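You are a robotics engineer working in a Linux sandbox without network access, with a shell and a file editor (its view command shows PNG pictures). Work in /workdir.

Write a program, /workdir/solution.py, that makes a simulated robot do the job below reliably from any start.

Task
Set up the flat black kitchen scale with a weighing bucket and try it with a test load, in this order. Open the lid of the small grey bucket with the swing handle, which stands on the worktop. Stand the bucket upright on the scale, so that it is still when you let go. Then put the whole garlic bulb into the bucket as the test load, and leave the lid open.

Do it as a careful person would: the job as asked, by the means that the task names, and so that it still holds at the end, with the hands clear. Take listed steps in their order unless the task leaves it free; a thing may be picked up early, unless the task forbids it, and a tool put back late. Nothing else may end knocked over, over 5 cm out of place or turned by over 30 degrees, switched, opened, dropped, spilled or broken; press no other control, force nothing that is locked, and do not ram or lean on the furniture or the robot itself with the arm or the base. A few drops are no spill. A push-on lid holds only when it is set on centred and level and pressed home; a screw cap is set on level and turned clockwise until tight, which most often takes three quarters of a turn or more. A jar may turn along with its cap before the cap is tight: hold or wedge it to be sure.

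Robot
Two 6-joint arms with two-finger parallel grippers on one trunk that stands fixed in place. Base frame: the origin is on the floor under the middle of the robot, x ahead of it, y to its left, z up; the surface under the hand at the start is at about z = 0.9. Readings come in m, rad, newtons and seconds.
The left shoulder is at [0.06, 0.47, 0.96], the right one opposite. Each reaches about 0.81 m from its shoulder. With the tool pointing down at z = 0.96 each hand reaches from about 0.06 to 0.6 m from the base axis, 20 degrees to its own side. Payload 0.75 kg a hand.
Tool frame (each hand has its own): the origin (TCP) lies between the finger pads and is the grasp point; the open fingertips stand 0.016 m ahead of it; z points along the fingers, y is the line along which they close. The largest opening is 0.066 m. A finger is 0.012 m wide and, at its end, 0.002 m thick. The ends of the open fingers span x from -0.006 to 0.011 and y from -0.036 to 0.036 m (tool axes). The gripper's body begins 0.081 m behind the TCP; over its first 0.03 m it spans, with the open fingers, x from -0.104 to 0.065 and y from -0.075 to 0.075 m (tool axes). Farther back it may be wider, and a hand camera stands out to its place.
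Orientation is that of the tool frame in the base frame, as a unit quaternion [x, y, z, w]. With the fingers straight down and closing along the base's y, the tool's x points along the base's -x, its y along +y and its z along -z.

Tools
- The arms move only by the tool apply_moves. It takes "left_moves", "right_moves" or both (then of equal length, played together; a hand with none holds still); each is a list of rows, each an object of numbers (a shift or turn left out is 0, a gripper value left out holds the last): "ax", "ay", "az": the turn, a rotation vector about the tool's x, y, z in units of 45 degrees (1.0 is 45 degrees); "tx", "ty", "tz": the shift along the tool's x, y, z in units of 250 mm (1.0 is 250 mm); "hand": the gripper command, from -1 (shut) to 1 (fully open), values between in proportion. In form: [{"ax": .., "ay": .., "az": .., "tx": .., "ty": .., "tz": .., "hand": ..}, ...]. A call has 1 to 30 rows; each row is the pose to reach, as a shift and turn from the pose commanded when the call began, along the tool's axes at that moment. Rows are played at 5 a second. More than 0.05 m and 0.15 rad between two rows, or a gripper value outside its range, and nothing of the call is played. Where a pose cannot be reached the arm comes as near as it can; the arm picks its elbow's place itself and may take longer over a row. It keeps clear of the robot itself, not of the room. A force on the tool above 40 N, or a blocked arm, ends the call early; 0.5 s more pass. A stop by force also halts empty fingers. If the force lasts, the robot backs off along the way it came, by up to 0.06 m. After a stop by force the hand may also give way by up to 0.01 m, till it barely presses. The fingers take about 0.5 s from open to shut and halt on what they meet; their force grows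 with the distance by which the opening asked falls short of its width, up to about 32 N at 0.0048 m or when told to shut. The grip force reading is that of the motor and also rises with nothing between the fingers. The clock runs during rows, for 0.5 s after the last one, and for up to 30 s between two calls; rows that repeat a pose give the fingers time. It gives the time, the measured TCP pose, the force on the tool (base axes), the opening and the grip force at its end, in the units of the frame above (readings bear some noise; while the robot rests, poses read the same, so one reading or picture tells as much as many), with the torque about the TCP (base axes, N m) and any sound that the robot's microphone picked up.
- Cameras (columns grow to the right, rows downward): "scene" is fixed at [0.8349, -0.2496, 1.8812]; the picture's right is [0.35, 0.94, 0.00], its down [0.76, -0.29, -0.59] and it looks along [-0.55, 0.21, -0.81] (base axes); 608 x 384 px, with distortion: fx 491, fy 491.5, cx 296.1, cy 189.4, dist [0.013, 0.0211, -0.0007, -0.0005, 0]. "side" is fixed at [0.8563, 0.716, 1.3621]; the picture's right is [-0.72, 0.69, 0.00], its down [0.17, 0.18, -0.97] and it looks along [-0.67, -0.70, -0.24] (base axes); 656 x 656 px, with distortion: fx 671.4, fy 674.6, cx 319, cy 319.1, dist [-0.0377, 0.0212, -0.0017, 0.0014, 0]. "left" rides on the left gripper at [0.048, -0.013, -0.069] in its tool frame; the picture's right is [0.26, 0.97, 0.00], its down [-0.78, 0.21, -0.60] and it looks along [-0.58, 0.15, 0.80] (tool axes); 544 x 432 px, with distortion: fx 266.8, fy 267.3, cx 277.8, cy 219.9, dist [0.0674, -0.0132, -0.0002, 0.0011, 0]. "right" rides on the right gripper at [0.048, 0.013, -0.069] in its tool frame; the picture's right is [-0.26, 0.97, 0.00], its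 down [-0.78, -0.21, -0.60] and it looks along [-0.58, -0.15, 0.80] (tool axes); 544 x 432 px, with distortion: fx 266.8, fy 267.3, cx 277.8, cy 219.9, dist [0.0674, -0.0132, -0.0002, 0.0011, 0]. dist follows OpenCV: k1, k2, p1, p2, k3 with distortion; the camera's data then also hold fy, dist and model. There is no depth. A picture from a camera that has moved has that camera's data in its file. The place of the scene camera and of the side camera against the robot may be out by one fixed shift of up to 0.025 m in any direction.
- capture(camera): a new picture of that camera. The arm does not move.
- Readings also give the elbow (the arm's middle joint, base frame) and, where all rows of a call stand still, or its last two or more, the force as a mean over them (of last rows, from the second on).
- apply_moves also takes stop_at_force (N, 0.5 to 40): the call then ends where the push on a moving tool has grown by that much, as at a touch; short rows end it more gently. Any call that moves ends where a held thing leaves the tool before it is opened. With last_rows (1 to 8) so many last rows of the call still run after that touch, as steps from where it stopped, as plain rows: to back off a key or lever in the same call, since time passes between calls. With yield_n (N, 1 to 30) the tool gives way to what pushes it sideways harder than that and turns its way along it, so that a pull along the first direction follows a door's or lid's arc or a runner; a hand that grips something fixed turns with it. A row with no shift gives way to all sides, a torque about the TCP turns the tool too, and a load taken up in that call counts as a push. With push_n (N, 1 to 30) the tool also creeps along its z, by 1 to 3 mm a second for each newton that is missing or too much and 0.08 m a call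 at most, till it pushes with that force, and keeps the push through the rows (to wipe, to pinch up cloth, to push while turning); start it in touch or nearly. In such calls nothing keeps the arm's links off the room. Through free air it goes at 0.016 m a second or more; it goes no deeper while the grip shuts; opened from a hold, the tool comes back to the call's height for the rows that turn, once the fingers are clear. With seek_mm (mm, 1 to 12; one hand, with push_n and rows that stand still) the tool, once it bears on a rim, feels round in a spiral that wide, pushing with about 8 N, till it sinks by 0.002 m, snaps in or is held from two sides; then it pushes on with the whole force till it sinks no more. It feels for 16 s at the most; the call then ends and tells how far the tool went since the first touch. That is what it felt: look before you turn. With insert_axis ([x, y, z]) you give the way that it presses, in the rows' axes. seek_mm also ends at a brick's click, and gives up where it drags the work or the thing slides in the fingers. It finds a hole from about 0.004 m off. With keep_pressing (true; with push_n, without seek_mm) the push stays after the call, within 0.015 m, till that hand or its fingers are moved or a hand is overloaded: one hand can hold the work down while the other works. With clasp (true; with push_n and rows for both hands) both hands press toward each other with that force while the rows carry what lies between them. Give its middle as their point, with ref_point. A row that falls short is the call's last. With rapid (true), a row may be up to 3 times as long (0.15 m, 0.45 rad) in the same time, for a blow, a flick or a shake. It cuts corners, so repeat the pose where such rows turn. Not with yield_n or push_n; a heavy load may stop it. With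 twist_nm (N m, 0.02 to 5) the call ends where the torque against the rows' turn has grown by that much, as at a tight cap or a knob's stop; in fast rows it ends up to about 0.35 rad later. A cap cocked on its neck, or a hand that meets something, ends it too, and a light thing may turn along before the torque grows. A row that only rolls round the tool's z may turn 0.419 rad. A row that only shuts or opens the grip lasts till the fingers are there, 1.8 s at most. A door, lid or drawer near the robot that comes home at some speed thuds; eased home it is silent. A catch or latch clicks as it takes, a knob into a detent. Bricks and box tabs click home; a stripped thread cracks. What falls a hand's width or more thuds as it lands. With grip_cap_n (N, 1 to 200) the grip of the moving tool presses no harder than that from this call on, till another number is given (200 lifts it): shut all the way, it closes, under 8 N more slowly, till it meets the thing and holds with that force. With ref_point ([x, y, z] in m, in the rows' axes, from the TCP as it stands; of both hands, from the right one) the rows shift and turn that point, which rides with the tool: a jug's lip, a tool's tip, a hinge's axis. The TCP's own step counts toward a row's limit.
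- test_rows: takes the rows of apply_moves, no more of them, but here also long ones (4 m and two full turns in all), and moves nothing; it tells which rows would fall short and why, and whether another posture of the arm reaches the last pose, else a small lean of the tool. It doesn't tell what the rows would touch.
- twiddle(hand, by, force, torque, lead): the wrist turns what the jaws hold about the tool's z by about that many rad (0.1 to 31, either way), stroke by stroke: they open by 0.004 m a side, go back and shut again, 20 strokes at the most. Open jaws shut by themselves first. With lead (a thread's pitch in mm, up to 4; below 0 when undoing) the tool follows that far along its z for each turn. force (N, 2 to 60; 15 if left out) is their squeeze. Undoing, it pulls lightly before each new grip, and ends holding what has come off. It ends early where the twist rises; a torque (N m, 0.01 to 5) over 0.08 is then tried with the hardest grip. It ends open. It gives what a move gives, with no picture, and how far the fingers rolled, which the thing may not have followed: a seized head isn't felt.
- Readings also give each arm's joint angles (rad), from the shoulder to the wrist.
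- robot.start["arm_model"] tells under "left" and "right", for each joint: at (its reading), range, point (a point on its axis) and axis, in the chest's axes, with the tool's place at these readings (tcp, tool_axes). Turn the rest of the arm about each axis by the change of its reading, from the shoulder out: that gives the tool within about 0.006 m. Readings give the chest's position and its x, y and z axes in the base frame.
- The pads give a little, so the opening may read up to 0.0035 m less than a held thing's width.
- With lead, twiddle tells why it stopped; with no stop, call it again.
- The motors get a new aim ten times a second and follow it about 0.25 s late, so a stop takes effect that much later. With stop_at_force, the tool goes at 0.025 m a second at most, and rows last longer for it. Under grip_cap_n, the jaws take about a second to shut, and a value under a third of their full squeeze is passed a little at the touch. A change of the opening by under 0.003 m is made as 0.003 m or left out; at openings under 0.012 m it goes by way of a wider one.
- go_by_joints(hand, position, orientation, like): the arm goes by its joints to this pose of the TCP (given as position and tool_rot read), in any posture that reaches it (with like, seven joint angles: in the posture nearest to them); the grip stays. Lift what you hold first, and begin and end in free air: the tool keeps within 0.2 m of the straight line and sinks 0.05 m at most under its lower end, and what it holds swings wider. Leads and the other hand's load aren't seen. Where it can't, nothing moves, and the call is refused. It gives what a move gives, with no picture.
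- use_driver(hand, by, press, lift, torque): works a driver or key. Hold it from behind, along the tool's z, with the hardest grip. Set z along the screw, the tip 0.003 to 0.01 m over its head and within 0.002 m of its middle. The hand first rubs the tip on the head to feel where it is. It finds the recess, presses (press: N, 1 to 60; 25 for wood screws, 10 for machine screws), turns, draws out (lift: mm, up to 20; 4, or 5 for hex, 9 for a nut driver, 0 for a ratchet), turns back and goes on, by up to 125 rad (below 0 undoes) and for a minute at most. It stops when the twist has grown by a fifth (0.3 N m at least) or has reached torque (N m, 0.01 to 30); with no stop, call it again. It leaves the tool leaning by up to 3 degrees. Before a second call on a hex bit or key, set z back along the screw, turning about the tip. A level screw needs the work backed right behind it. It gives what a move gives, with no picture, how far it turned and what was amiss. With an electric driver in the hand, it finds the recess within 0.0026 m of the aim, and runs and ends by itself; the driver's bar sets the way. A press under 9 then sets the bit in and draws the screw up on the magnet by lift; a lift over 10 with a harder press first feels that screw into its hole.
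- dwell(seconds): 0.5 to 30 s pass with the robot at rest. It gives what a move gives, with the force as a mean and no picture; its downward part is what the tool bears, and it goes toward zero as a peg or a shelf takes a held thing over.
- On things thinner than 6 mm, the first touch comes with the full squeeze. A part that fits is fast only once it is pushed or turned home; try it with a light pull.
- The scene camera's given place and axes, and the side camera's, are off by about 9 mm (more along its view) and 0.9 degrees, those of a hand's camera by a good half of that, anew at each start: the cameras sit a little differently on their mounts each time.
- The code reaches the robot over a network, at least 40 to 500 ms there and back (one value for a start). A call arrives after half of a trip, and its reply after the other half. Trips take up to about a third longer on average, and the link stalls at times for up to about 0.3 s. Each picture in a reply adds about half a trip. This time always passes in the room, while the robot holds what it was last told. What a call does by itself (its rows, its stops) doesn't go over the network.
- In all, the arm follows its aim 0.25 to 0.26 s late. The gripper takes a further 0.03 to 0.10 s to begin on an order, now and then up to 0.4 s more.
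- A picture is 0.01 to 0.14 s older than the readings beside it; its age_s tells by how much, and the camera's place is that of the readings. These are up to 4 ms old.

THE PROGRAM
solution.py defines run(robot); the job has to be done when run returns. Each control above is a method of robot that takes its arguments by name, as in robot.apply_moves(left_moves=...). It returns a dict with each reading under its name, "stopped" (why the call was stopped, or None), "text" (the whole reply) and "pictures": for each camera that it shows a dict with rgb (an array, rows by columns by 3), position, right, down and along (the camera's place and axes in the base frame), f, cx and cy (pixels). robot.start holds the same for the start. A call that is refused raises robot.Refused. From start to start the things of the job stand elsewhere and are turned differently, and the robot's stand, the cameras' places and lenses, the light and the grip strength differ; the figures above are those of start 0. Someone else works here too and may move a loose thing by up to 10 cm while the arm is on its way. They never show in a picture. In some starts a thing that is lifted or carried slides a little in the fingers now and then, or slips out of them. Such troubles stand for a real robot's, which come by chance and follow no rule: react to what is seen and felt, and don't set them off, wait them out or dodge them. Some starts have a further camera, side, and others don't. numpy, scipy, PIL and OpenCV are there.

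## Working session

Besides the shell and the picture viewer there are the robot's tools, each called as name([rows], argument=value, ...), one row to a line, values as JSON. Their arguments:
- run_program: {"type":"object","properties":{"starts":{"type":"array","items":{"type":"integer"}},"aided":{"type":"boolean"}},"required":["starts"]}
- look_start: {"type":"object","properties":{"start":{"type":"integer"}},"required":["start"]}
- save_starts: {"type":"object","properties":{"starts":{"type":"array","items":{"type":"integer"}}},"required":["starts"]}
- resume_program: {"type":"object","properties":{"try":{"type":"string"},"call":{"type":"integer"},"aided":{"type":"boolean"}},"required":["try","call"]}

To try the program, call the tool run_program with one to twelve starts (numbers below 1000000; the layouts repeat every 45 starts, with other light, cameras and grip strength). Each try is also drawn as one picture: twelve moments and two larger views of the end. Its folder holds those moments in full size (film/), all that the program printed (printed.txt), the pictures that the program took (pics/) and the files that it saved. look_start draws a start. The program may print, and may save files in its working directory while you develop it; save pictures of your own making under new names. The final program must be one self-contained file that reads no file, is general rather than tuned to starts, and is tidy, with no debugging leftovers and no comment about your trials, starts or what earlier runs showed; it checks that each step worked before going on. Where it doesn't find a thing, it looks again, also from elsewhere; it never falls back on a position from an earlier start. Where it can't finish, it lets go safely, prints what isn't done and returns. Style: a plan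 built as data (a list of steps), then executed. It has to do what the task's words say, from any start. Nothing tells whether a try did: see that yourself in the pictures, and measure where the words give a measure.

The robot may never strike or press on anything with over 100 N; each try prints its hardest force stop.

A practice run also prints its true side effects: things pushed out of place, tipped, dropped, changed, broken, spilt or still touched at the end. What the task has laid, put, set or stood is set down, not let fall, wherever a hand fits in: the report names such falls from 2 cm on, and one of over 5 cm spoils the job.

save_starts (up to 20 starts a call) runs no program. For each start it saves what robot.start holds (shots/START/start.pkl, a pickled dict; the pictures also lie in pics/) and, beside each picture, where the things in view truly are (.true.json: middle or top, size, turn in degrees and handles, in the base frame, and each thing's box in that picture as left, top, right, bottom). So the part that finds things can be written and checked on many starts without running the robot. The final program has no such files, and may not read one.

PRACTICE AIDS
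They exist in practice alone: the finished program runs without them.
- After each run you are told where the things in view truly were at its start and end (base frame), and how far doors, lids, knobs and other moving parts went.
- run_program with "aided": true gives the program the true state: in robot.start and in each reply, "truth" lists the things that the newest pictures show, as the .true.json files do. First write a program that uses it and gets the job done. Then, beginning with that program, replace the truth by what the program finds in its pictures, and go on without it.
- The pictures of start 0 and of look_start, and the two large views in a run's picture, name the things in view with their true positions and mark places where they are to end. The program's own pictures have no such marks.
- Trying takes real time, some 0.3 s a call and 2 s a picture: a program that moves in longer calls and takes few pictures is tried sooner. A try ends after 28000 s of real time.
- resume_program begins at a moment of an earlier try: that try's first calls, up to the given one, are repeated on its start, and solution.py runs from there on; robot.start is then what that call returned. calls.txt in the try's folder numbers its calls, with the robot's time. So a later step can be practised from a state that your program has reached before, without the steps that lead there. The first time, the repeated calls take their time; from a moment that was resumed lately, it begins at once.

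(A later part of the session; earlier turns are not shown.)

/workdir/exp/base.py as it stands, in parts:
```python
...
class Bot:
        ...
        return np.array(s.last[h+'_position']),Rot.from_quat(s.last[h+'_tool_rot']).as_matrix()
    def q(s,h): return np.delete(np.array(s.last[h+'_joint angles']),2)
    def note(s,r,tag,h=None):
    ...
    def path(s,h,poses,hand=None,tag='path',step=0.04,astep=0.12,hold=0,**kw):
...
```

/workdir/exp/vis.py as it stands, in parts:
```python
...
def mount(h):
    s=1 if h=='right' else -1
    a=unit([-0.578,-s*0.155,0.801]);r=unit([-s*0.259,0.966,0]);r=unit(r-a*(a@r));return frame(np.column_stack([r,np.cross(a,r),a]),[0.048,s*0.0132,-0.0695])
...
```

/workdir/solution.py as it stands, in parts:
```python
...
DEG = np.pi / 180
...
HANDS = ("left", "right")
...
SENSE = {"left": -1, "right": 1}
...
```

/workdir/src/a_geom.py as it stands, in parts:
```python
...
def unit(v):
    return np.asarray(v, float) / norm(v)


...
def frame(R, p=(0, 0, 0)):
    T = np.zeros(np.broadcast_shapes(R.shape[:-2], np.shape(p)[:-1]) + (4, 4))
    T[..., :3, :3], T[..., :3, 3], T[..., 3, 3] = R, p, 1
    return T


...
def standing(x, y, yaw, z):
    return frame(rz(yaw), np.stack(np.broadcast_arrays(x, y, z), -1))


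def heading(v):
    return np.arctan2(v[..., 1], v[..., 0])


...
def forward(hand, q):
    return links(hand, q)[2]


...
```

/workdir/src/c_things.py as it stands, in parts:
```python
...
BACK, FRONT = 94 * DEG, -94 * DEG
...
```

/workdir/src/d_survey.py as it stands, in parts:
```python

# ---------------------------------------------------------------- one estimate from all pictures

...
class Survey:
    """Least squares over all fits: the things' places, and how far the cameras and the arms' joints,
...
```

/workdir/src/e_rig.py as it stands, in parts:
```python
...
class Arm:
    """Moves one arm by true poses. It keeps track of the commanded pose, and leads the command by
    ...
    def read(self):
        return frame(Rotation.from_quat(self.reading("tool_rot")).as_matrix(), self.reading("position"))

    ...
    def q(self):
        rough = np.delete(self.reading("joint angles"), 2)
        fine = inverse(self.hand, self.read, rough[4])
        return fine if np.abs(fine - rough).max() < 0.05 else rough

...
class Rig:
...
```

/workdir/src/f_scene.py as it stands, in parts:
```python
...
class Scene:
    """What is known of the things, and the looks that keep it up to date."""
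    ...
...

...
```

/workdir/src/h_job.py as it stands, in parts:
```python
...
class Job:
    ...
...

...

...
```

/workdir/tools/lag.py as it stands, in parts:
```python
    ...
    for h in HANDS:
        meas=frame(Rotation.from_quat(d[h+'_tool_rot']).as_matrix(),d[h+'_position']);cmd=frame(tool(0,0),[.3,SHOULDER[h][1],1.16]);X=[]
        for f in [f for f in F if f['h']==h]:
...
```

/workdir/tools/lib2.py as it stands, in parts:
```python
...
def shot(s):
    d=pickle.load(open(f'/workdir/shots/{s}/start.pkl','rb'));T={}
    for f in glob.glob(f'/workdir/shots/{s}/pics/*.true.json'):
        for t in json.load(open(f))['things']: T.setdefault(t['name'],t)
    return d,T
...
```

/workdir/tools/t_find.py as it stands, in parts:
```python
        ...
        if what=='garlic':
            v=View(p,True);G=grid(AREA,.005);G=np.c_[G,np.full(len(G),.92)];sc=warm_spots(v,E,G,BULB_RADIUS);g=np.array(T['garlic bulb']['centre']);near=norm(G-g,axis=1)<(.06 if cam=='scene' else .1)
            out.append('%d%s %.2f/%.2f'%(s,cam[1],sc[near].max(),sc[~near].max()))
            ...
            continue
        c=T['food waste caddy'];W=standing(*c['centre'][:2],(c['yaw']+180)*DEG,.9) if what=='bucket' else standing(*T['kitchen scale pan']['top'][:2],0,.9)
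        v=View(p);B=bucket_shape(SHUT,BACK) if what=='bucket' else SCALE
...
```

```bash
        for centre, radius in zip(carry(into, shot.balls[:, :3]), shot.balls[:, 3]):
            if centre[2] < depth + 0.05:
                view.cover_ball(centre, radius)
        if target is not None and self.bucket.key is not None and target[2] < WORKTOP + 0.05:
            for part in self.bucket.shapes[self.bucket.state].parts:
                part = carry(into @ self.bucket.pose, part)
                if part[:, 2].min() > 0.01 and norm(part, axis=1).min() < norm(carry(into, target)) + 0.1:
                    view.cover(part)
        return view

    def support(self, thing, T, sigma):
        """The pose and its uncertainty for a thing near T that rests on what is under it."""
        z = WORKTOP
        if thing is self.bucket and self.scale.pose is not None:
            beyond = np.abs(carry(inv(self.scale.pose), T[:3, 3])[:2] + [0.018, 0]) - [0.109, 0.084]
            if beyond.max() < -0.03:
                z, sigma = WORKTOP + PAN, np.maximum(sigma, [0, 0, 0.003, 0.02, 0.02, 0])
            elif beyond.max() < 0.06:
                z, sigma = WORKTOP + PAN / 2, np.maximum(sigma, LEANING)
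        return standing(*T[:2, 3], heading(T[:3, 0]), z), sigma

    def expect(self, thing, T, sigma=NUDGED):
        """Starts a new estimate for a thing that has been moved to about T."""
        thing.pose, sigma = self.support(thing, T, sigma)
        thing.key = self.survey.add_place(thing.pose, sigma)

    def watch(self, thing, shot, states=None):
        """Fits a thing near where it is held to be, in the best of some states. Tells whether it is there."""
        view, eye = self.view(shot, thing.centre), self.survey.eye(shot)
        held = self.survey.belief(shot, thing.key)
        fits = {state: search(view, thing.shapes[state], held) for state in states or [thing.state]}
        state = max(fits, key=lambda state: fits[state].score)
        fit = fits[state]
        free = search(view, thing.shapes[state], self.survey.guess(shot, *self.support(thing, thing.pose, ROUGHLY)))
        moved = free.count > 60 and free.quality > fit.quality + 0.05 and apart(free.T, fit.T) > 0.006
        if moved:
            fit = free
        if fit.count < 40 or fit.quality < GOOD_FIT:
            return False
        if moved:
            self.expect(thing, eye @ fit.T)
        self.survey.note(shot, thing.key, fit)
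        thing.state = state
        thing.pose = self.survey.eye(shot) @ fit.T if shot.camera in HANDS else self.survey.place(thing.key)
        return True

    def confirm(self, thing, arm, states=None):
        """Sees a thing from where the hand is, else from two other places."""
        for again in range(3):
            shot = self.face(arm, thing.centre, anew=again > 1) if again else self.rig.shoot(arm.hand)
            if self.watch(thing, shot, states):
                return not again
        thing.key = None
        raise Trouble("the " + thing.name + " is not where it was")

    def hunt(self, thing, shot, area, states):
        """Guesses (score, pose, state) at a thing's place within an area."""
        view, eye, guesses = self.view(shot), self.survey.eye(shot), []
        for state in states:
            for T in sweep(view, eye, thing.shapes[state], area, WORKTOP):
                belief = self.survey.guess(shot, *self.support(thing, eye @ T, ROUGHLY))
                fit = Fit(view, thing.shapes[state], belief[0], belief)
                guesses.append((fit.score, eye @ fit.T, state))
        return sorted(guesses, key=lambda guess: -guess[0])

    def overviews(self):
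        """Sets of shots to search in: the fixed cameras', then the hands' from place to place."""
        yield [self.rig.shoot(camera) for camera in self.rig.fixed]
        for y in (-0.1, 0.35, 0.15, -0.3, 0.55):
            target = np.array([0.48, y, WORKTOP + 0.1])
            arm = self.nearest_arm(target)
            self.park(self.rig.other(arm))
            yield [self.face(arm, target, 0.35, anew=True), self.rig.shoot(self.rig.fixed[0])]

    def spot(self, thing, shots, states):
        """Takes the likeliest places that some shots show as a thing's place, one after the other."""
        guesses = [guess for shot in shots for guess in self.hunt(thing, shot, WITHIN_REACH, states)]
        tried = []
        for score, T, state in sorted(guesses, key=lambda guess: -guess[0]):
            if score > 0.33 and len(tried) < 2 and all(norm(T[:3, 3] - p) > 0.08 for p in tried):
                tried.append(T[:3, 3])
                thing.pose, thing.state = self.support(thing, T, ROUGHLY)[0], state
                yield

    def find(self, thing, states):
        """Finds a thing anywhere within reach, and makes sure of it from near by."""
        thing.key = None
        for shots in self.overviews():
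            for _ in self.spot(thing, shots, states):
                arm, middle = self.nearest_arm(thing.centre), thing.centre[:2]
                self.park(self.rig.other(arm))
                shot = self.face(arm, thing.centre, 0.33)
                for _, T, _ in self.hunt(thing, shot, (middle - 0.07, middle + 0.07), states)[:1]:
                    self.expect(thing, T, ROUGHLY)
                    if self.watch(thing, shot, states):
                        return
                    thing.key = None
        raise Trouble("the " + thing.name + " can't be seen")

    def calibrate(self, arm, looks=4):
        """Looks at the bucket in unlike postures, which tells how far the arm is off its readings."""
        self.park(self.rig.other(arm))
        seen, missed = [], 0
        while sum(sight[0].camera == arm.hand for sight in self.survey.sights) < looks:
            shot = self.face(arm, self.bucket.centre, anew=True)
            if self.watch(self.bucket, shot):
                seen.append((shot, self.bucket.key))
            elif missed:
                self.bucket.key = None
                raise Trouble("the bucket is not where it was")
            else:
                missed += 1
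        for shot, key in seen:
            if key == self.bucket.key:
                self.survey.forget(shot, key)
                self.watch(self.bucket, shot)

    def garlic_spots(self, shot, area, target=None):
        """Guesses (score, place) at the garlic's place within an area."""
        places = grid(area, 0.004)
        places = np.c_[places, np.full(len(places), WORKTOP + BULB_HEIGHT)]
        scores = warm_spots(self.view(shot, target, True), self.survey.eye(shot), places, BULB_RADIUS)
        guesses = []
        while len(guesses) < 3 and scores.max() > 0.1:
            guesses.append((scores.max(), places[scores.argmax()]))
            scores[norm(places - guesses[-1][1], axis=1) < 0.06] = 0
        return guesses

    def watch_garlic(self, shot, near, within):
        """Fits the garlic within some distance of a place. Tells whether it is there."""
        view, into = self.view(shot, near, True), inv(self.survey.eye(shot))
        for _, place in self.garlic_spots(shot, (near[:2] - within, near[:2] + within), near):
            belief = into @ shift(*place), spread_of(0.008, 0.008, 0.0015, 0.002, 0.002, 0.002)
            fit = Fit(view, GARLIC, belief[0], belief, (6, 4, 3, 2.5), faint=0.008)
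            if fit.quality > 0.45:
                self.garlic = (inv(into) @ fit.T)[:3, 3]
                return True
        return False

    def find_garlic(self):
        self.garlic = None
        for shots in self.overviews():
            guesses = [guess for shot in shots for guess in self.garlic_spots(shot, WITHIN_REACH)]
            for _, place in sorted(guesses, key=lambda guess: -guess[0])[:3]:
                if norm((place - self.bucket.centre)[:2]) > 0.08 and place[0] < self.site[0] + 0.25:
                    arm = self.nearest_arm(place)
                    self.park(self.rig.other(arm))
                    if self.watch_garlic(self.face(arm, place, 0.25), place, 0.12):
                        return
        raise Trouble("the garlic can't be seen")
E
cat > src/g_moves.py <<'E'


# ---------------------------------------------------------------- the ways to do each move

class Moves:
    """Ways to do one move: for each its tool poses in the thing's frame, from the pose to look from on,
    and a cost. width: the fingers' opening on the way."""

    def __init__(self, ways, width):
        paths, costs = zip(*ways)
        self.paths, self.costs, self.width = np.array(paths), np.array(costs), width


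def at_tip(point, R, side=0.0):
    """The tool frame with a fingertip at point; side: that tip's place along the tool's y."""
    return frame(R, point - R @ [0.0036, side, 0.0155])


def backed(T, by, up=0.0):
    return shift(0, 0, up) @ T @ shift(0, 0, -by)


def handle_swings():
    """The shut fingers reach under one of the handle's arms and take it over the lid."""
    for side, skew, tilt, roll in product((-1, 1), (-15, 0, 15, 30, 42), (45, 60, 72), (0, 90, 180, 270)):
        R = tool((90 + side * (90 + skew)) * DEG, tilt * DEG, roll * DEG)
        arc = [at_tip(carry(handle_frame(a * DEG), [side * 0.076, 0, 0.086]), R) for a in np.linspace(122, -60, 12)]
        yield ([backed(arc[0], 0.11, 0.03), backed(arc[0], 0.045), *arc, backed(arc[-1], 0.05, 0.04)],
               0.003 * abs(skew - 5) + 0.003 * abs(tilt - 60))


def lid_pries():
    """The nearly shut fingers go between the tab and the handle's crossbar."""
    for skew, roll in product(range(-32, 33, 8), (-1, 1)):
        R = tool((skew - 90) * DEG, 85 * DEG, roll * 90 * DEG)
        T = at_tip([0, 0.072 + 0.004 * abs(np.sin(skew * DEG)), 0.154], R, 0.003 * np.sign(R[2, 1]))
        yield [backed(T, 0.09, 0.035), backed(T, 0.05, 0.003), backed(T, 0.022), T], 0.005 * abs(skew)


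def lid_lifts():
    """The lower of the open fingers goes under the tab and takes the lid past upright."""
    for skew, roll in product(range(-45, 46, 9), (-1, 1)):
        R = tool((skew - 90) * DEG, 80 * DEG, roll * 90 * DEG)
        tips = [[0, 0.068, 0.162], *(carry(lid_frame(a * DEG), [0, 0.067 - 0.017 * min(1, a / 90), 0.16])
                                     for a in np.linspace(6, 100, 14)), [0, -0.03, 0.295]]
        arc = [at_tip(tip, R, -OPEN / 2 * np.sign(R[2, 1])) for tip in tips]
        yield [backed(arc[0], 0.09, 0.01), backed(arc[0], 0.025), *arc, backed(arc[-1], 0.04)], 0.003 * abs(skew)


def handle_pinches(angle):
    """The fingers take the hanging handle from above and below, by an arm or by the crossbar."""
    holds = [(side * HANDLE_SIDE, 0.074, 90 + side * (90 - skew), skew) for side in (-1, 1) for skew in (-12, 10, 32)]
    holds += [(x, HANDLE_LENGTH, 90 + skew, skew) for x, skew in ((-0.03, -40), (0, -20), (0, 0), (0, 20), (0.03, 40))]
    for (x, z, azimuth, skew), tilt, roll in product(holds, (72, 80, 88), (-1, 1)):
        T = frame(tool(np.sign(angle) * azimuth * DEG, tilt * DEG, roll * 90 * DEG),
                  carry(handle_frame(angle), [x, 0, z]) + [0, 0, 0.002]) @ shift(-0.003, 0, -0.002)
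        yield [backed(T, 0.1, 0.04), backed(T, 0.04), T], 0.001 * abs(skew) + 0.005 * abs(tilt - 84)


def lid_pinches():
    """The fingers take the raised lid by its faces, over the bucket's middle."""
    for slant, face in product(range(-88, 89, 22), (-1, 1)):
        along, normal = np.array([np.sin(slant * DEG), -np.cos(slant * DEG), 0]), np.array([0, 0, face])
        T = lid_frame(RAISED) @ frame(np.column_stack([np.cross(normal, along), normal, along]),
                                      [-0.012 * along[0] ** 5, 0.045 + 0.005 * along[0] ** 4, 0.1656])
        yield [backed(T, 0.14), backed(T, 0.085), T], 0.0008 * abs(slant)


def bulb_grasps():
    for azimuth, tilt, roll in product(range(0, 360, 20), (10, 22, 34, 46), (0, 180)):
        T = frame(tool(azimuth * DEG, tilt * DEG, roll * DEG), [0, 0, 0.003])
        yield [backed(T, 0.11), backed(T, 0.05), T, backed(T, 0, 0.08)], 0.003 * abs(tilt - 22)


def bulb_drops():
    """The fingers go as deep into the mouth as the gripper's body lets them."""
    for azimuth, tilt, roll, z in product(range(0, 360, 20), range(0, 61, 12), (0, 180), np.arange(0.105, 0.17, 0.012)):
        R = tool(azimuth * DEG, tilt * DEG, roll * DEG)
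        T = frame(R, [0.018 * R[0, 2], 0.012 * R[1, 2] + 0.005, z])
        yield [backed(T, 0.03, 0.22 - z), backed(T, 0, 0.19 - z), T], 4 * (z - 0.105)


SWINGS, PRIES, LIFTS = Moves(handle_swings(), 0), Moves(lid_pries(), 0.006), Moves(lid_lifts(), OPEN)
HANDLE_PINCHES = {angle: Moves(handle_pinches(angle), 0.036) for angle in (BACK, FRONT)}
LID_PINCHES, GRASPS, DROPS = Moves(lid_pinches(), 0.044), Moves(bulb_grasps(), OPEN), Moves(bulb_drops(), OPEN)

Way = namedtuple("Way", "merit spare arm q index")
AMPLE, ENOUGH, SCANT = 0.35, 0.14, 0.03


def postures(arms, paths):
    """For each arm and bend of its wrist: the joint readings along paths, and the least slack on each."""
    for arm, bent in product(arms, (1, -1)):
        q = arm.joints(paths, bent)
        jumps = np.abs(np.diff(q, axis=-2)).max((-1, -2), initial=0)
        yield arm, q, np.minimum(np.minimum(slack(q).min(-1), 1.3 - jumps), AMPLE)


def reach(arms, moves, places):
    """For each of some places of the thing, the merit of the best way by the joints' slack alone."""
    paths = moves.paths[:, np.linspace(0, moves.paths.shape[1] - 1, 6).round().astype(int)]
    return np.max([(spare - moves.costs).max(-1) for _, _, spare in postures(arms, places[:, None, None] @ paths)], 0)


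def choose(arms, paths, costs, width, obstacles, touched=(), touching=slice(None)):
    """The best way along one of some paths, or None. The arm keeps off the obstacles; all but its
    fingers keep off the touched ones, at the poses picked by touching."""
    best = None
    for arm, q, spare in postures(arms, paths):
        merit = spare - costs - 0.01 * np.abs(q[:, 0] - arm.goal).max(1)
        able = np.flatnonzero(spare > SCANT)
        able = able[np.argsort(-merit[able])[:1500]]
        if len(able):
            balls = arm.balls(q[able], width)
            gap = np.minimum(clearance(balls[:, :, FINGERS:], obstacles).min(1) - 0.004,
                             clearance(balls[:, :, :FINGERS], obstacles).min(1) + 0.002)
            gap = np.minimum(gap, clearance(balls[:, touching, FINGERS:], touched).min(1))
            merit = np.where(gap > 0.004, merit[able] - 8 * np.maximum(0.02 - gap, 0), -np.inf)
            i = able[merit.argmax()]
            if merit.max() > (best.merit if best else -np.inf):
                best = Way(merit.max(), spare[i], arm, q[i], i)
    return best


def slides(A, B, n=6):
    """Poses of a standing thing that slides from A to each of B."""
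    t = np.linspace(0, 1, n + 1)[1:]
    yaw = heading(A[:3, 0]) + wrap(heading(B[:, :3, 0]) - heading(A[:3, 0]))[:, None] * t
    return frame(rz(yaw), A[:3, 3] + (B[:, None, :3, 3] - A[:3, 3]) * t[:, None])
E
cat > src/h_job.py <<'E'


# ---------------------------------------------------------------- the job

YAWS = np.arange(0, 360, 15) * DEG
CARRY_HEIGHT = 0.022


class Job:
    def __init__(self, robot):
        self.rig = Rig(robot)
        self.scene = Scene(self.rig)
        self.bucket, self.scale, self.arms = self.scene.bucket, self.scene.scale, list(self.rig.arms.values())
        self.states = [self.bucket.state]
        self.calibrated = self.loaded = self.checked = False
        self.drags = 0

    # -- what is done

    def located(self):
        return self.calibrated and None not in (self.bucket.key, self.scale.key)

    def lid_raised(self):
        return self.bucket.state[0] == RAISED

    def lid_free(self):
        return self.bucket.state[0] != SHUT

    def handle_ready(self):
        return self.lid_free() or self.bucket.state[1] == FRONT

    def openings(self):
        """The moves that the lid still needs."""
        steps = (SWINGS, self.handle_ready), (PRIES, self.lid_free), (LIFTS, self.lid_raised)
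        return [moves for moves, done in steps if not done()]

    def tab_in_reach(self):
        ways = [self.way_to(moves) for moves in self.openings()]
        return all(way and way.merit > (ENOUGH if self.drags < 2 and len(ways) == 3 else -0.1) for way in ways)

    def on_scale(self):
        off = carry(inv(self.scale.pose), self.bucket.pose[:3, 3]) - [0, 0, PAN]
        return norm(off[:2]) < 0.02 and abs(off[2]) < 0.008 and lean(self.bucket.pose) < 4 * DEG

    # -- choosing

    def way_to(self, moves):
        W = self.bucket.pose
        return choose(self.arms, W @ moves.paths, moves.costs, moves.width, self.scene.surroundings(),
                      bucket_boxes(W, *self.bucket.state))

    def free_places(self):
        """Poses for the bucket on the free stretch between the scale and the trays."""
        spots = self.scene.site + grid(((-0.13, -0.265), (0.07, -0.165)), 0.033)
        gaps = Box((-0.127, -0.084, -1), (0.091, 0.084, 1), self.scale.pose).gap(
            balls_at(np.c_[spots, np.full(len(spots), WORKTOP)][:, None], FOOT_RADIUS))
        spots = spots[gaps >= min(0.025, gaps.max())]
        return standing(spots[:, :1], spots[:, 1:], YAWS, WORKTOP).reshape(-1, 4, 4)

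    def pan_places(self):
        return standing(*self.scale.pose[:2, 3], YAWS, WORKTOP + PAN)

    def carry_reach(self, places, pan_costs=0):
        """For each place of the bucket, how well one hand can take it from there to the scale."""
        paths = np.concatenate([places, self.pan_places()])[:, None, None] @ LID_PINCHES.paths
        merits = []
        for _, _, spare in postures(self.arms, paths):
            ends = (spare[len(places):].T - pan_costs).max(1)
            merits.append((np.minimum(spare[:len(places)], ends) - LID_PINCHES.costs).max(1))
        return np.max(merits, 0)

    def way_to_slide(self, moves, places, costs, lift=0.0):
        """The best way to take the bucket by one of some holds to one of some places, and that place."""
        W, hold = self.bucket.pose, moves.paths[:, -1]
        start = np.broadcast_to(W @ moves.paths, (len(places), *moves.paths.shape))
        paths = np.concatenate([start, (shift(0, 0, lift) @ slides(W, places))[:, None] @ hold[:, None],
                                places[:, None, None] @ moves.paths[:, 1:2]], 2)
        way = choose(self.arms, paths.reshape(-1, *paths.shape[2:]), np.add.outer(costs, moves.costs).ravel(),
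                     moves.width, self.scene.surroundings(), bucket_boxes(W, *self.bucket.state), slice(3))
        if way is None:
            return None, None
        return way._replace(index=way.index % len(hold)), places[way.index // len(hold)]

    def way_to_grasp(self, W):
        obstacles = self.scene.surroundings(garlic=False) + bucket_boxes(W, *self.bucket.state)
        return choose(self.arms, shift(*self.scene.garlic) @ GRASPS.paths, GRASPS.costs, OPEN, obstacles)

    def way_to_drop(self, W, arm):
        rim = carry(W, ring(0.078, 0.065, 0.036, RIM - 0.005, 2))
        rim = balls_at(np.linspace(rim, np.roll(rim, 1, 0), 8), 0.006)
        obstacles = self.scene.room() + bucket_boxes(W, *self.bucket.state)[3:] + [Balls(rim)]
        return choose([arm], W @ DROPS.paths, DROPS.costs, OPEN, obstacles)

    def loading_cost(self, W):
        """How hard it will be to put the garlic into the bucket at W."""
        grasp = self.way_to_grasp(W)
        drop = grasp and self.way_to_drop(W, grasp.arm)
        return 0.5 * (2 * AMPLE - grasp.merit - drop.merit) if drop else 1.0

    # -- doing

    def approach(self, moves, way):
        """Takes a hand to a way's second pose, looking at the bucket first. Gives the arm and the poses."""
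        if way is None:
            raise Trouble("no arm reaches there")
        arm, planned = way.arm, self.bucket.pose
        self.scene.park(self.rig.other(arm))
        for _ in range(2):
            arm.swing(way.q[0], self.scene.obstacles(arm), grip=OPEN)
            if self.scene.confirm(self.bucket, arm):
                break
        else:
            arm.swing(way.q[0], self.scene.obstacles(arm), grip=OPEN)
        if apart(planned, self.bucket.pose) > 0.025:
            raise Trouble("the bucket has been moved")
        path = self.bucket.pose @ moves.paths[way.index]
        arm.grip(moves.width)
        arm.glide(path[1], pace=0.02)
        arm.settle(path[1])
        return arm, path

    def locate(self):
        scene = self.scene
        if scene.site is None:
            shots = next(scene.overviews())
            for thing in self.scale, self.bucket:
                next(scene.spot(thing, shots, [thing.state]), None)
            if self.scale.pose is not None:
                scene.site = self.scale.pose[:2, 3]
        if self.bucket.key is None:
            scene.find(self.bucket, self.states)
        if not self.calibrated:
            for arm in self.arms[::-1]:
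                scene.calibrate(arm)
        if self.scale.key is None:
            scene.find(self.scale, [None])
        if not self.calibrated:
            scene.site = self.scale.pose[:2, 3]
            for camera in self.rig.fixed:
                shot = self.rig.shoot(camera)
                for thing in self.bucket, self.scale:
                    scene.watch(thing, shot)
            self.calibrated = True

    def drag_bucket(self):
        places, W = self.free_places(), self.bucket.pose
        merits = np.min([reach(self.arms, moves, places) for moves in self.openings()], 0)
        costs = AMPLE - merits + 0.3 * (AMPLE - np.maximum(self.carry_reach(places), 0))
        costs += 0.5 * norm(places[:, :2, 3] - W[:2, 3], axis=1)
        costs += 0.04 * np.abs(wrap(heading(places[:, :3, 0]) - heading(W[:3, 0])))
        moves = HANDLE_PINCHES[self.bucket.state[1]]
        way, place = self.way_to_slide(moves, places, costs)
        arm, path = self.approach(moves, way)
        self.drags += 1
        arm.glide(path[2], pace=0.01)
        arm.grip(0, grip_cap_n=200)
        hold = moves.paths[way.index]
        try:
            arm.glide(*slides(self.bucket.pose, place[None], 12)[0] @ hold[2], pace=0.012, rest=1)
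        finally:
            self.scene.expect(self.bucket, arm.pose @ inv(hold[2]), ROUGHLY)
            arm.grip(moves.width)
        arm.glide(place @ hold[1], pace=0.015)
        arm.glide(place @ hold[0], grip=OPEN, rest=1)
        self.scene.confirm(self.bucket, arm)

    def swing_handle(self):
        arm, path = self.approach(SWINGS, self.way_to(SWINGS))
        self.states = [(SHUT, BACK), (SHUT, FRONT)]
        self.scene.expect(self.bucket, self.bucket.pose)
        arm.glide(path[2], pace=0.012)
        arm.glide(*path[3:], pace=0.012)
        self.look_again(arm)

    def pry_lid(self):
        way = self.way_to(PRIES)
        arm, path = self.approach(PRIES, way)
        arm.glide(path[2], pace=0.01)
        arm.settle(path[2])
        self.states = [(SHUT, FRONT), (AJAR, FRONT)]
        self.scene.expect(self.bucket, self.bucket.pose)
        arm.glide(path[3], pace=0.008)
        for width in (0.017, 0.02, 0.023, 0.026):
            arm.glide(backed(path[3], 0, max(0, width - 0.018) / 2), grip=width, rest=2, grip_cap_n=200)
        arm.grip(PRIES.width)
        arm.glide(path[2], path[1], pace=0.01)
        arm.glide(path[0], grip=OPEN, rest=1)
        self.scene.confirm(self.bucket, arm, self.states)

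    def raise_lid(self):
        arm, path = self.approach(LIFTS, self.way_to(LIFTS))
        handle = self.bucket.state[1]
        self.states = [(lid, handle) for lid in (SHUT, AJAR, RAISED)]
        self.scene.expect(self.bucket, self.bucket.pose)
        arm.glide(*path[2:-2], pace=0.008, rest=1)
        arm.glide(*path[-2:], pace=0.015)
        self.bucket.state = RAISED, handle
        self.look_again(arm)

    def look_again(self, arm):
        """Sees where and in what state a move has left the bucket."""
        if not self.scene.watch(self.bucket, self.scene.face(arm, self.bucket.centre), self.states):
            self.scene.confirm(self.bucket, arm, self.states)

    def carry_bucket(self):
        scene, W = self.scene, self.bucket.pose
        if not self.loaded and scene.garlic is None:
            scene.find_garlic()
        if not scene.watch(self.scale, scene.face(scene.nearest_arm(self.scale.centre), self.scale.centre)):
            scene.confirm(self.scale, scene.nearest_arm(self.scale.centre))
        places = self.pan_places()
        costs = np.array([0.0 if self.loaded else self.loading_cost(place) for place in places])
        costs -= costs.min()
        way, place = self.way_to_slide(LID_PINCHES, places, costs, CARRY_HEIGHT)
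        if way is None or way.merit < 0.05:
            stops = self.free_places()
            onward = self.carry_reach(stops, costs)
            first, stop = self.way_to_slide(LID_PINCHES, stops, AMPLE - onward, CARRY_HEIGHT)
            if first and (way is None or first.merit > way.merit + 0.1):
                way, place = first, stop
        arm, path = self.approach(LID_PINCHES, way)
        self.move_by_lid(arm, way, path, place)

    def move_by_lid(self, arm, way, path, place):
        scene, watcher, W = self.scene, self.rig.other(arm), self.bucket.pose
        hold = LID_PINCHES.paths[way.index, 2]
        avoid = [Balls(arm.balls(way.q, OPEN))]
        swept = [box for T in slides(W, place[None])[0, :-1] for box in bucket_boxes(T, *self.bucket.state)]
        scene.face(watcher, carry(place, [0, 0, 0.13]), 0.36, avoid)
        arm.glide(path[2], pace=0.012)
        arm.grip(0, grip_cap_n=200)
        unloaded = arm.trim
        try:
            if not 0.006 < arm.width < 0.02:
                raise Trouble("the fingers missed the lid")
            over = shift(0, 0, CARRY_HEIGHT) @ place
            lifted = shift(0, 0, over[2, 3] - W[2, 3]) @ W
            arm.glide(lifted @ hold, pace=0.008)
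            arm.settle(lifted @ hold, 0.003)
            arm.glide(*slides(lifted, over[None])[0] @ hold, pace=0.012, rest=2)
            hold = self.hold_seen(arm, hold)
            arm.glide(backed(place @ hold, 0, 0.012), pace=0.006)
            arm.settle(backed(place @ hold, 0, 0.012), 0.002)
            hold = self.hold_seen(arm, hold)
            arm.glide(place @ hold, pace=0.005)
            arm.trim = unloaded
            arm.glide(backed(place @ hold, 0, -0.003), pace=0.005, rest=3)
        finally:
            scene.expect(self.bucket, arm.pose @ inv(hold), ROUGHLY)
        arm.grip(0.022)
        arm.grip(LID_PINCHES.width)
        arm.glide(backed(place @ hold, 0.1), pace=0.015, rest=1)
        scene.confirm(self.bucket, watcher, self.states)

    def hold_seen(self, arm, hold):
        """The tool's pose in the carried bucket's frame as the other hand sees it."""
        T, shot = arm.pose @ inv(hold), self.rig.shoot(self.rig.other(arm).hand)
        mean, cov = self.rig.survey.guess(shot, arm.pose, [0.005] * 3 + [0.07] * 3)
        into = np.block([[hold[:3, :3], np.cross(hold[:3, 3], hold[:3, :3].T).T], [np.zeros((3, 3)), hold[:3, :3]]])
        fit = search(self.scene.view(shot, carry(T, [0, 0, 0.15])), self.bucket.shapes[self.bucket.state],
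                     (mean @ inv(hold), into @ cov @ into.T))
        if fit.count < 60 or fit.quality < GOOD_FIT:
            return hold
        return inv(self.rig.survey.eye(shot) @ fit.T) @ arm.pose

    def load_garlic(self):
        scene = self.scene
        if scene.garlic is None:
            scene.find_garlic()
        grasp, planned = self.way_to_grasp(self.bucket.pose), scene.garlic
        drop = grasp and self.way_to_drop(self.bucket.pose, grasp.arm)
        if not drop:
            raise Trouble("no arm reaches the garlic and the bucket")
        arm = grasp.arm
        scene.park(self.rig.other(arm))
        arm.swing(grasp.q[0], scene.obstacles(arm), grip=OPEN)
        for near in (1, 1):
            if not scene.watch_garlic(self.rig.shoot(arm.hand), planned, 0.04):
                scene.garlic = None
                raise Trouble("the garlic is not where it was")
            path = shift(*scene.garlic) @ GRASPS.paths[grasp.index]
            arm.glide(path[near], pace=0.02)
            arm.settle(path[near])
        scene.garlic = None
        arm.glide(path[2], pace=0.008)
        arm.grip(0, grip_cap_n=12)
        arm.load = BULB_RADIUS + 0.006
        try:
            arm.glide(path[3], pace=0.015)
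            if arm.width < 0.03:
                raise Trouble("the fingers missed the garlic")
            arm.swing(drop.q[0], scene.obstacles(arm), pace=0.025)
            path = self.bucket.pose @ DROPS.paths[drop.index]
            arm.glide(path[1], pace=0.01)
            arm.settle(path[1], 0.002)
            arm.glide(path[2], pace=0.008, rest=1)
            if arm.width < 0.03:
                raise Trouble("the garlic slipped from the fingers")
        finally:
            arm.load = 0.0
        arm.grip(OPEN)
        self.loaded = True
        arm.glide(path[1], path[0], pace=0.01)

    def finish(self):
        arm = self.scene.nearest_arm(self.bucket.centre)
        self.look_again(arm)
        for arm in self.arms:
            self.scene.park(arm)
        self.checked = True


Step = namedtuple("Step", "what done do tries")
PLAN = [
    Step("find the bucket and the scale", Job.located, Job.locate, 10),
    Step("turn the lid's tab toward a hand", Job.tab_in_reach, Job.drag_bucket, 6),
    Step("swing the handle under the tab", Job.handle_ready, Job.swing_handle, 5),
    Step("spring the lid's catch", Job.lid_free, Job.pry_lid, 7),
    Step("open the lid", Job.lid_raised, Job.raise_lid, 6),
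    Step("stand the bucket on the scale", Job.on_scale, Job.carry_bucket, 8),
    Step("put the garlic into the bucket", lambda job: job.loaded, Job.load_garlic, 7),
    Step("check the result and clear the hands", lambda job: job.checked, Job.finish, 4),
]


def run(robot):
    job, tries = Job(robot), Counter()
    while True:
        step = next((step for step in PLAN if not step.done(job)), None)
        if step is None or tries[step.what] == step.tries:
            break
        tries[step.what] += 1
        print(step.what)
        try:
            step.do(job)
        except Trouble as trouble:
            print("  " + str(trouble))
E
sed -i 's/\[a-e\]_/[a-h]_/' tools/lib2.py; cat exp/x2.py | cut -c1-300; python3 -c "exec(open('tools/lib2.py').read());print(len(DROPS.paths),len(SWINGS.paths))"
```

```text
def run(robot):
    spy=Spy(robot);rig,X=restore(spy,'/workdir/runs/010_start6/cp1.pkl');key,Rh,Rg,side=X['key'],X['Rh'],X['Rg'],X['side']
    L,R=rig.arms['left'],rig.arms['right'];W=rig.survey.place(key);P=lambda *v:carry(W,v)
    R.glide(shift(0,-.08,0.02)@R.pose);L.glide(shift(0,0,.06)@L.pose)
    Rs=tool(-20*DEG,60*DEG)
    def at(a,depth=.02): return at_tip(carry(W@handle_frame(a*DEG),[.092,0,.078])+Rs[:,2]*depth,Rs)
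    L.swing(L.joints(at(115,-.03)),room(rig,'left',W));L.settle(at(115,-.03));L.glide(at(115));show(rig,W,'left');spy.state('scene')
    for a0,a1 in((115,70),(70,30),(30,-10),(-10,-50),(-50,-80)):
        L.glide(*[at(a) for a in np.linspace(a0,a1,6)[1:]],pace=.02);show(rig,W,'left');spy.state('scene')
    L.glide(at(-80,-.06));spy.state('side')
    checkpoint(rig,'cp2',**X)
1296 120
```

```bash
cd /workdir && cat > tools/t_plan.py <<'E'
exec(open('tools/lib2.py').read())
import io,contextlib
LOG=[]
class Fake:
    def __init__(s): s.start={'pictures':{'scene':0}}
def put(R,h,q,w):
    T=forward(h,q);R.update({h+'_position':T[:3,3],h+'_tool_rot':Rotation.from_matrix(T[:3,:3]).as_quat(),h+'_joint angles':np.insert(q,2,0),h+'_width':w})
def init(s,robot):
    s.readings={};s.survey=Survey();s.fixed=['scene']
    for h in HANDS:
        put(s.readings,h,np.array([0,-.335,1.587,0,1.9,0]),.066);k=SENSE[h];a,r=unit([-.578,-k*.155,.801]),unit([-k*.259,.966,0]);r=unit(r-a*(a@r));s.survey.mount[h]=frame(np.column_stack([r,np.cross(a,r),a]),[.047,k*.0132,-.0695])
    s.arms={h:Arm(s,h) for h in HANDS}
Rig.__init__=init;Rig.shoot=lambda s,c:None
def play(s,path,pace=.04,rest=0,grip=None,**o):
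    if path[-1][4]*s.goal[4]<0: LOG.append('~')
    s.goal=path[-1];put(s.rig.readings,s.hand,s.goal,s.width if grip is None else grip)
Arm.play=play
Arm.grip=lambda s,w,**o:put(s.rig.readings,s.hand,s.goal,w if w or not o else .054 if o['grip_cap_n']<100 else .012)
def watch(s,t,shot,states=None):
    if states and STEP[0] in('swing_handle','pry_lid','raise_lid'): t.state=states[-1]
    return True
Scene.watch=watch;Job.hold_seen=lambda s,a,h:h;Scene.watch_garlic=lambda s,*a:True
STEP=[0];ap=Job.approach
NAMES={id(SWINGS):'A',id(PRIES):'B',id(LIFTS):'C',id(LID_PINCHES):'D',id(HANDLE_PINCHES[BACK]):'E',id(HANDLE_PINCHES[FRONT]):'Ef'}
def approach(s,m,w):
    if w: LOG.append('%s%s%s(%.2f/%.2f #%d)'%(NAMES[id(m)],w.arm.hand[0],'+-'[int(w.q[0,4]<0)],w.merit,w.spare,w.index))
    return ap(s,m,w)
Job.approach=approach
def go(W,S,g):
    job=Job(Fake());sc=job.scene;sc.site=S[:2,3];sc.expect(sc.scale,S);sc.expect(sc.bucket,W);sc.garlic=g;job.calibrated=True;tries=Counter();del LOG[:]
    while True:
        st=next((x for x in PLAN if not x.done(job)),None)
        if st is None: return True
        if tries[st.what]==3: return False
        tries[st.what]+=1;STEP[0]=st.do.__name__;job.states=[job.bucket.state]
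        try:
            if STEP[0]=='load_garlic':
                a=job.way_to_grasp(job.bucket.pose);b=a and job.way_to_drop(job.bucket.pose,a.arm)
                if b: LOG.append('F(%.2f) G(%.2f z%.3f)'%(a.merit,b.merit,DROPS.paths[b.index,2,2,3]))
            st.do(job)
            if STEP[0] in('drag_bucket','carry_bucket'): P=job.bucket.pose;LOG.append('->%.2f,%.2f,%d'%(*(P[:2,3]-sc.site),heading(P[:3,1])/DEG))
        except Trouble as t: LOG.append('!'+str(t))
rng=np.random.default_rng(int(sys.argv[3]) if len(sys.argv)>3 else 0)
for s in range(int(sys.argv[1]),int(sys.argv[2])):
    d,T=shot(s%35);c=T['food waste caddy'];W=standing(*c['centre'][:2],(c['yaw']+180)*DEG,.9);S=standing(*T['kitchen scale pan']['top'][:2],0,.9);g=np.r_[T['garlic bulb']['centre'][:2],.92]
    if s>=35:
        while True:
            X=standing(*(W[:2,3]+rng.uniform(-.07,.07,2)),rng.uniform(0,7),.9);o=X[:2,3]-S[:2,3]
            if -.16<o[0]<.13 and -.33<o[1]<-.165: break
        W=X;g[:2]+=rng.uniform(-.05,.05,2);g[1]=max(g[1],S[1,3]+.12)
    t=time.time();ok=go(W,S,g);print(s,'OK' if ok else 'FAIL','tab%d'%(heading(W[:3,1])/DEG),*LOG,'%ds'%(time.time()-t),flush=True)
E
export OMP_NUM_THREADS=1; (python3 tools/t_plan.py 0 18 >/tmp/p1 2>&1 & python3 tools/t_plan.py 18 35 >/tmp/p2 2>&1; wait); cat /tmp/p1 /tmp/p2
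```

```text
0 FAIL tab95 Er+(0.14/0.35 #37) ->-0.08,-0.18,149 Ar+(0.28/0.35 #12) !the right arm finds no place to look from Ar+(0.28/0.35 #12) !the right arm finds no place to look from Ar+(0.28/0.35 #12) !the right arm finds no place to look from 2s
1 FAIL tab90 Er+(0.03/0.35 #14) ->-0.11,-0.18,59 El+(0.12/0.35 #9) ->-0.11,-0.18,59 Al+(0.28/0.35 #5) !the left arm finds no place to look from Al+(0.29/0.35 #13) !the left arm finds no place to look from Al+(0.28/0.35 #13) !the left arm finds no place to look from 4s
2 FAIL tab-108 Ar+(0.32/0.35 #79) !the right arm finds no place to look from Ar+(0.33/0.35 #79) !the right arm finds no place to look from Ar+(0.33/0.35 #79) !the right arm finds no place to look from 0s
3 FAIL tab-119 Ar+(0.30/0.35 #88) !the right arm finds no place to look from Ar+(0.31/0.35 #88) !the right arm finds no place to look from Ar+(0.31/0.35 #88) !the right arm finds no place to look from 0s
4 FAIL tab84 Er-(0.09/0.35 #9) ~ ->0.02,-0.25,149 Ar-(0.32/0.35 #16) !the right arm finds no place to look from Ar-(0.33/0.35 #16) !the right arm finds no place to look from Ar-(0.33/0.35 #16) !the right arm finds no place to look from 2s
5 FAIL tab75 Er+(0.09/0.35 #2) ->-0.08,-0.18,120 Ar+(0.26/0.35 #40) !the right arm finds no place to look from Ar+(0.26/0.35 #40) !the right arm finds no place to look from Ar+(0.26/0.35 #40) !the right arm finds no place to look from 2s
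6 FAIL tab-89 Ar+(0.17/0.35 #100) !the right arm finds no place to look from Ar+(0.18/0.35 #100) !the right arm finds no place to look from Ar+(0.18/0.35 #100) !the right arm finds no place to look from 0s
7 FAIL tab-86 El+(0.24/0.35 #50) ->-0.11,-0.25,-105 Al+(0.23/0.35 #60) !the left arm finds no place to look from Al+(0.24/0.35 #60) !the left arm finds no place to look from Al+(0.24/0.35 #60) !the left arm finds no place to look from 2s
8 FAIL tab-129 Ar+(0.25/0.35 #40) !the right arm finds no place to look from Ar+(0.26/0.35 #40) !the right arm finds no place to look from Ar+(0.26/0.35 #40) !the right arm finds no place to look from 0s
9 FAIL tab66 Al+(0.27/0.35 #12) !the left arm finds no place to look from Al+(0.28/0.35 #12) !the left arm finds no place to look from Al+(0.28/0.35 #12) !the left arm finds no place to look from 0s
10 FAIL tab-168 Al+(0.32/0.35 #79) !the left arm finds no place to look from Al+(0.33/0.35 #79) !the left arm finds no place to look from Al+(0.33/0.35 #79) !the left arm finds no place to look from 0s
11 FAIL tab66 Al+(0.28/0.35 #12) !the left arm finds no place to look from Al+(0.29/0.35 #12) !the left arm finds no place to look from Al+(0.29/0.35 #12) !the left arm finds no place to look from 0s
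12 FAIL tab168 Ar+(0.32/0.35 #16) !the right arm finds no place to look from Ar+(0.33/0.35 #16) !the right arm finds no place to look from Ar+(0.33/0.35 #16) !the right arm finds no place to look from 0s
13 FAIL tab-153 Ar+(0.30/0.35 #28) !the right arm finds no place to look from Ar+(0.31/0.35 #28) !the right arm finds no place to look from Ar+(0.31/0.35 #28) !the right arm finds no place to look from 0s
14 FAIL tab108 Er+(0.17/0.35 #2) !the right arm can't follow a straight way Al+(0.29/0.34 #29) !the left arm finds no place to look from Al+(0.30/0.34 #29) !the left arm finds no place to look from Al+(0.30/0.34 #29) !the left arm finds no place to look from 2s
15 FAIL tab104 Er+(0.07/0.35 #8) ->-0.11,-0.18,59 Al+(0.32/0.35 #17) !the left arm finds no place to look from Al+(0.33/0.35 #17) !the left arm finds no place to look from Al+(0.33/0.35 #17) !the left arm finds no place to look from 2s
16 FAIL tab-39 El-(0.18/0.35 #53) ~ ->-0.05,-0.25,-90 Ar+(0.32/0.35 #79) ~ !the right arm finds no place to look from Ar+(0.33/0.35 #79) !the right arm finds no place to look from Ar+(0.33/0.35 #79) !the right arm finds no place to look from 2s
17 FAIL tab-74 Ar+(0.27/0.32 #91) !the right arm finds no place to look from Ar+(0.28/0.32 #91) !the right arm finds no place to look from Ar+(0.28/0.32 #91) !the right arm finds no place to look from 0s
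18 FAIL tab107 Er+(0.16/0.35 #13) !the right arm can't follow a straight way Ar+(0.32/0.35 #16) !the right arm finds no place to look from Ar+(0.33/0.35 #16) !the right arm finds no place to look from Ar+(0.33/0.35 #16) !the right arm finds no place to look from 2s
19 FAIL tab-70 Ar+(0.32/0.35 #79) !the right arm finds no place to look from Ar+(0.33/0.35 #79) !the right arm finds no place to look from Ar+(0.33/0.35 #79) !the right arm finds no place to look from 0s
20 FAIL tab-174 Ar+(0.32/0.35 #16) !the right arm finds no place to look from Ar+(0.33/0.35 #16) !the right arm finds no place to look from Ar+(0.33/0.35 #16) !the right arm finds no place to look from 0s
21 FAIL tab-83 Ar+(0.32/0.35 #79) !the right arm finds no place to look from Ar+(0.33/0.35 #79) !the right arm finds no place to look from Ar+(0.33/0.35 #79) !the right arm finds no place to look from 0s
22 FAIL tab7 El-(0.10/0.33 #41) ~ ->-0.08,-0.18,-75 Ar+(0.32/0.35 #79) ~ !the right arm finds no place to look from Ar+(0.33/0.35 #79) !the right arm finds no place to look from Ar+(0.33/0.35 #79) !the right arm finds no place to look from 2s
23 FAIL tab-71 Ar+(0.32/0.35 #79) !the right arm finds no place to look from Ar+(0.33/0.35 #79) !the right arm finds no place to look from Ar+(0.33/0.35 #79) !the right arm finds no place to look from 0s
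24 FAIL tab-141 Al+(0.28/0.35 #72) !the left arm finds no place to look from Al+(0.28/0.35 #72) !the left arm finds no place to look from Al+(0.28/0.35 #72) !the left arm finds no place to look from 0s
25 FAIL tab-105 El+(0.25/0.35 #21) ->-0.01,-0.22,-105 Al+(0.33/0.35 #77) !the left arm finds no place to look from Al+(0.33/0.35 #77) !the left arm finds no place to look from Al+(0.33/0.35 #77) !the left arm finds no place to look from 2s
26 FAIL tab149 Ar+(0.32/0.35 #16) !the right arm finds no place to look from Ar+(0.33/0.35 #16) !the right arm finds no place to look from Ar+(0.33/0.35 #16) !the right arm finds no place to look from 0s
27 FAIL tab-165 Al+(0.32/0.35 #79) !the left arm finds no place to look from Al+(0.33/0.35 #79) !the left arm finds no place to look from Al+(0.33/0.35 #79) !the left arm finds no place to look from 0s
28 FAIL tab173 Ar+(0.32/0.35 #16) !the right arm finds no place to look from Ar+(0.33/0.35 #16) !the right arm finds no place to look from Ar+(0.33/0.35 #16) !the right arm finds no place to look from 0s
29 FAIL tab-85 Ar+(0.28/0.35 #72) !the right arm finds no place to look from Ar+(0.28/0.35 #72) !the right arm finds no place to look from Ar+(0.28/0.35 #72) !the right arm finds no place to look from 0s
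30 FAIL tab148 Ar+(0.32/0.35 #16) !the right arm finds no place to look from Ar+(0.33/0.35 #16) !the right arm finds no place to look from Ar+(0.33/0.35 #16) !the right arm finds no place to look from 0s
31 FAIL tab-97 Ar+(0.32/0.35 #79) !the right arm finds no place to look from Ar+(0.33/0.35 #79) !the right arm finds no place to look from Ar+(0.33/0.35 #79) !the right arm finds no place to look from 0s
32 FAIL tab127 Er+(0.21/0.35 #2) ->-0.11,-0.22,105 Er+(0.27/0.35 #2) ->-0.11,-0.22,105 Ar+(0.27/0.35 #4) !the right arm finds no place to look from Ar+(0.28/0.35 #4) !the right arm finds no place to look from Ar+(0.28/0.35 #4) !the right arm finds no place to look from 4s
33 FAIL tab160 Ar+(0.32/0.35 #16) !the right arm finds no place to look from Ar+(0.33/0.35 #16) !the right arm finds no place to look from Ar+(0.33/0.35 #16) !the right arm finds no place to look from 0s
34 FAIL tab-95 Ar+(0.32/0.35 #79) !the right arm finds no place to look from Ar+(0.33/0.35 #79) !the right arm finds no place to look from Ar+(0.33/0.35 #79) !the right arm finds no place to look from 0s
```

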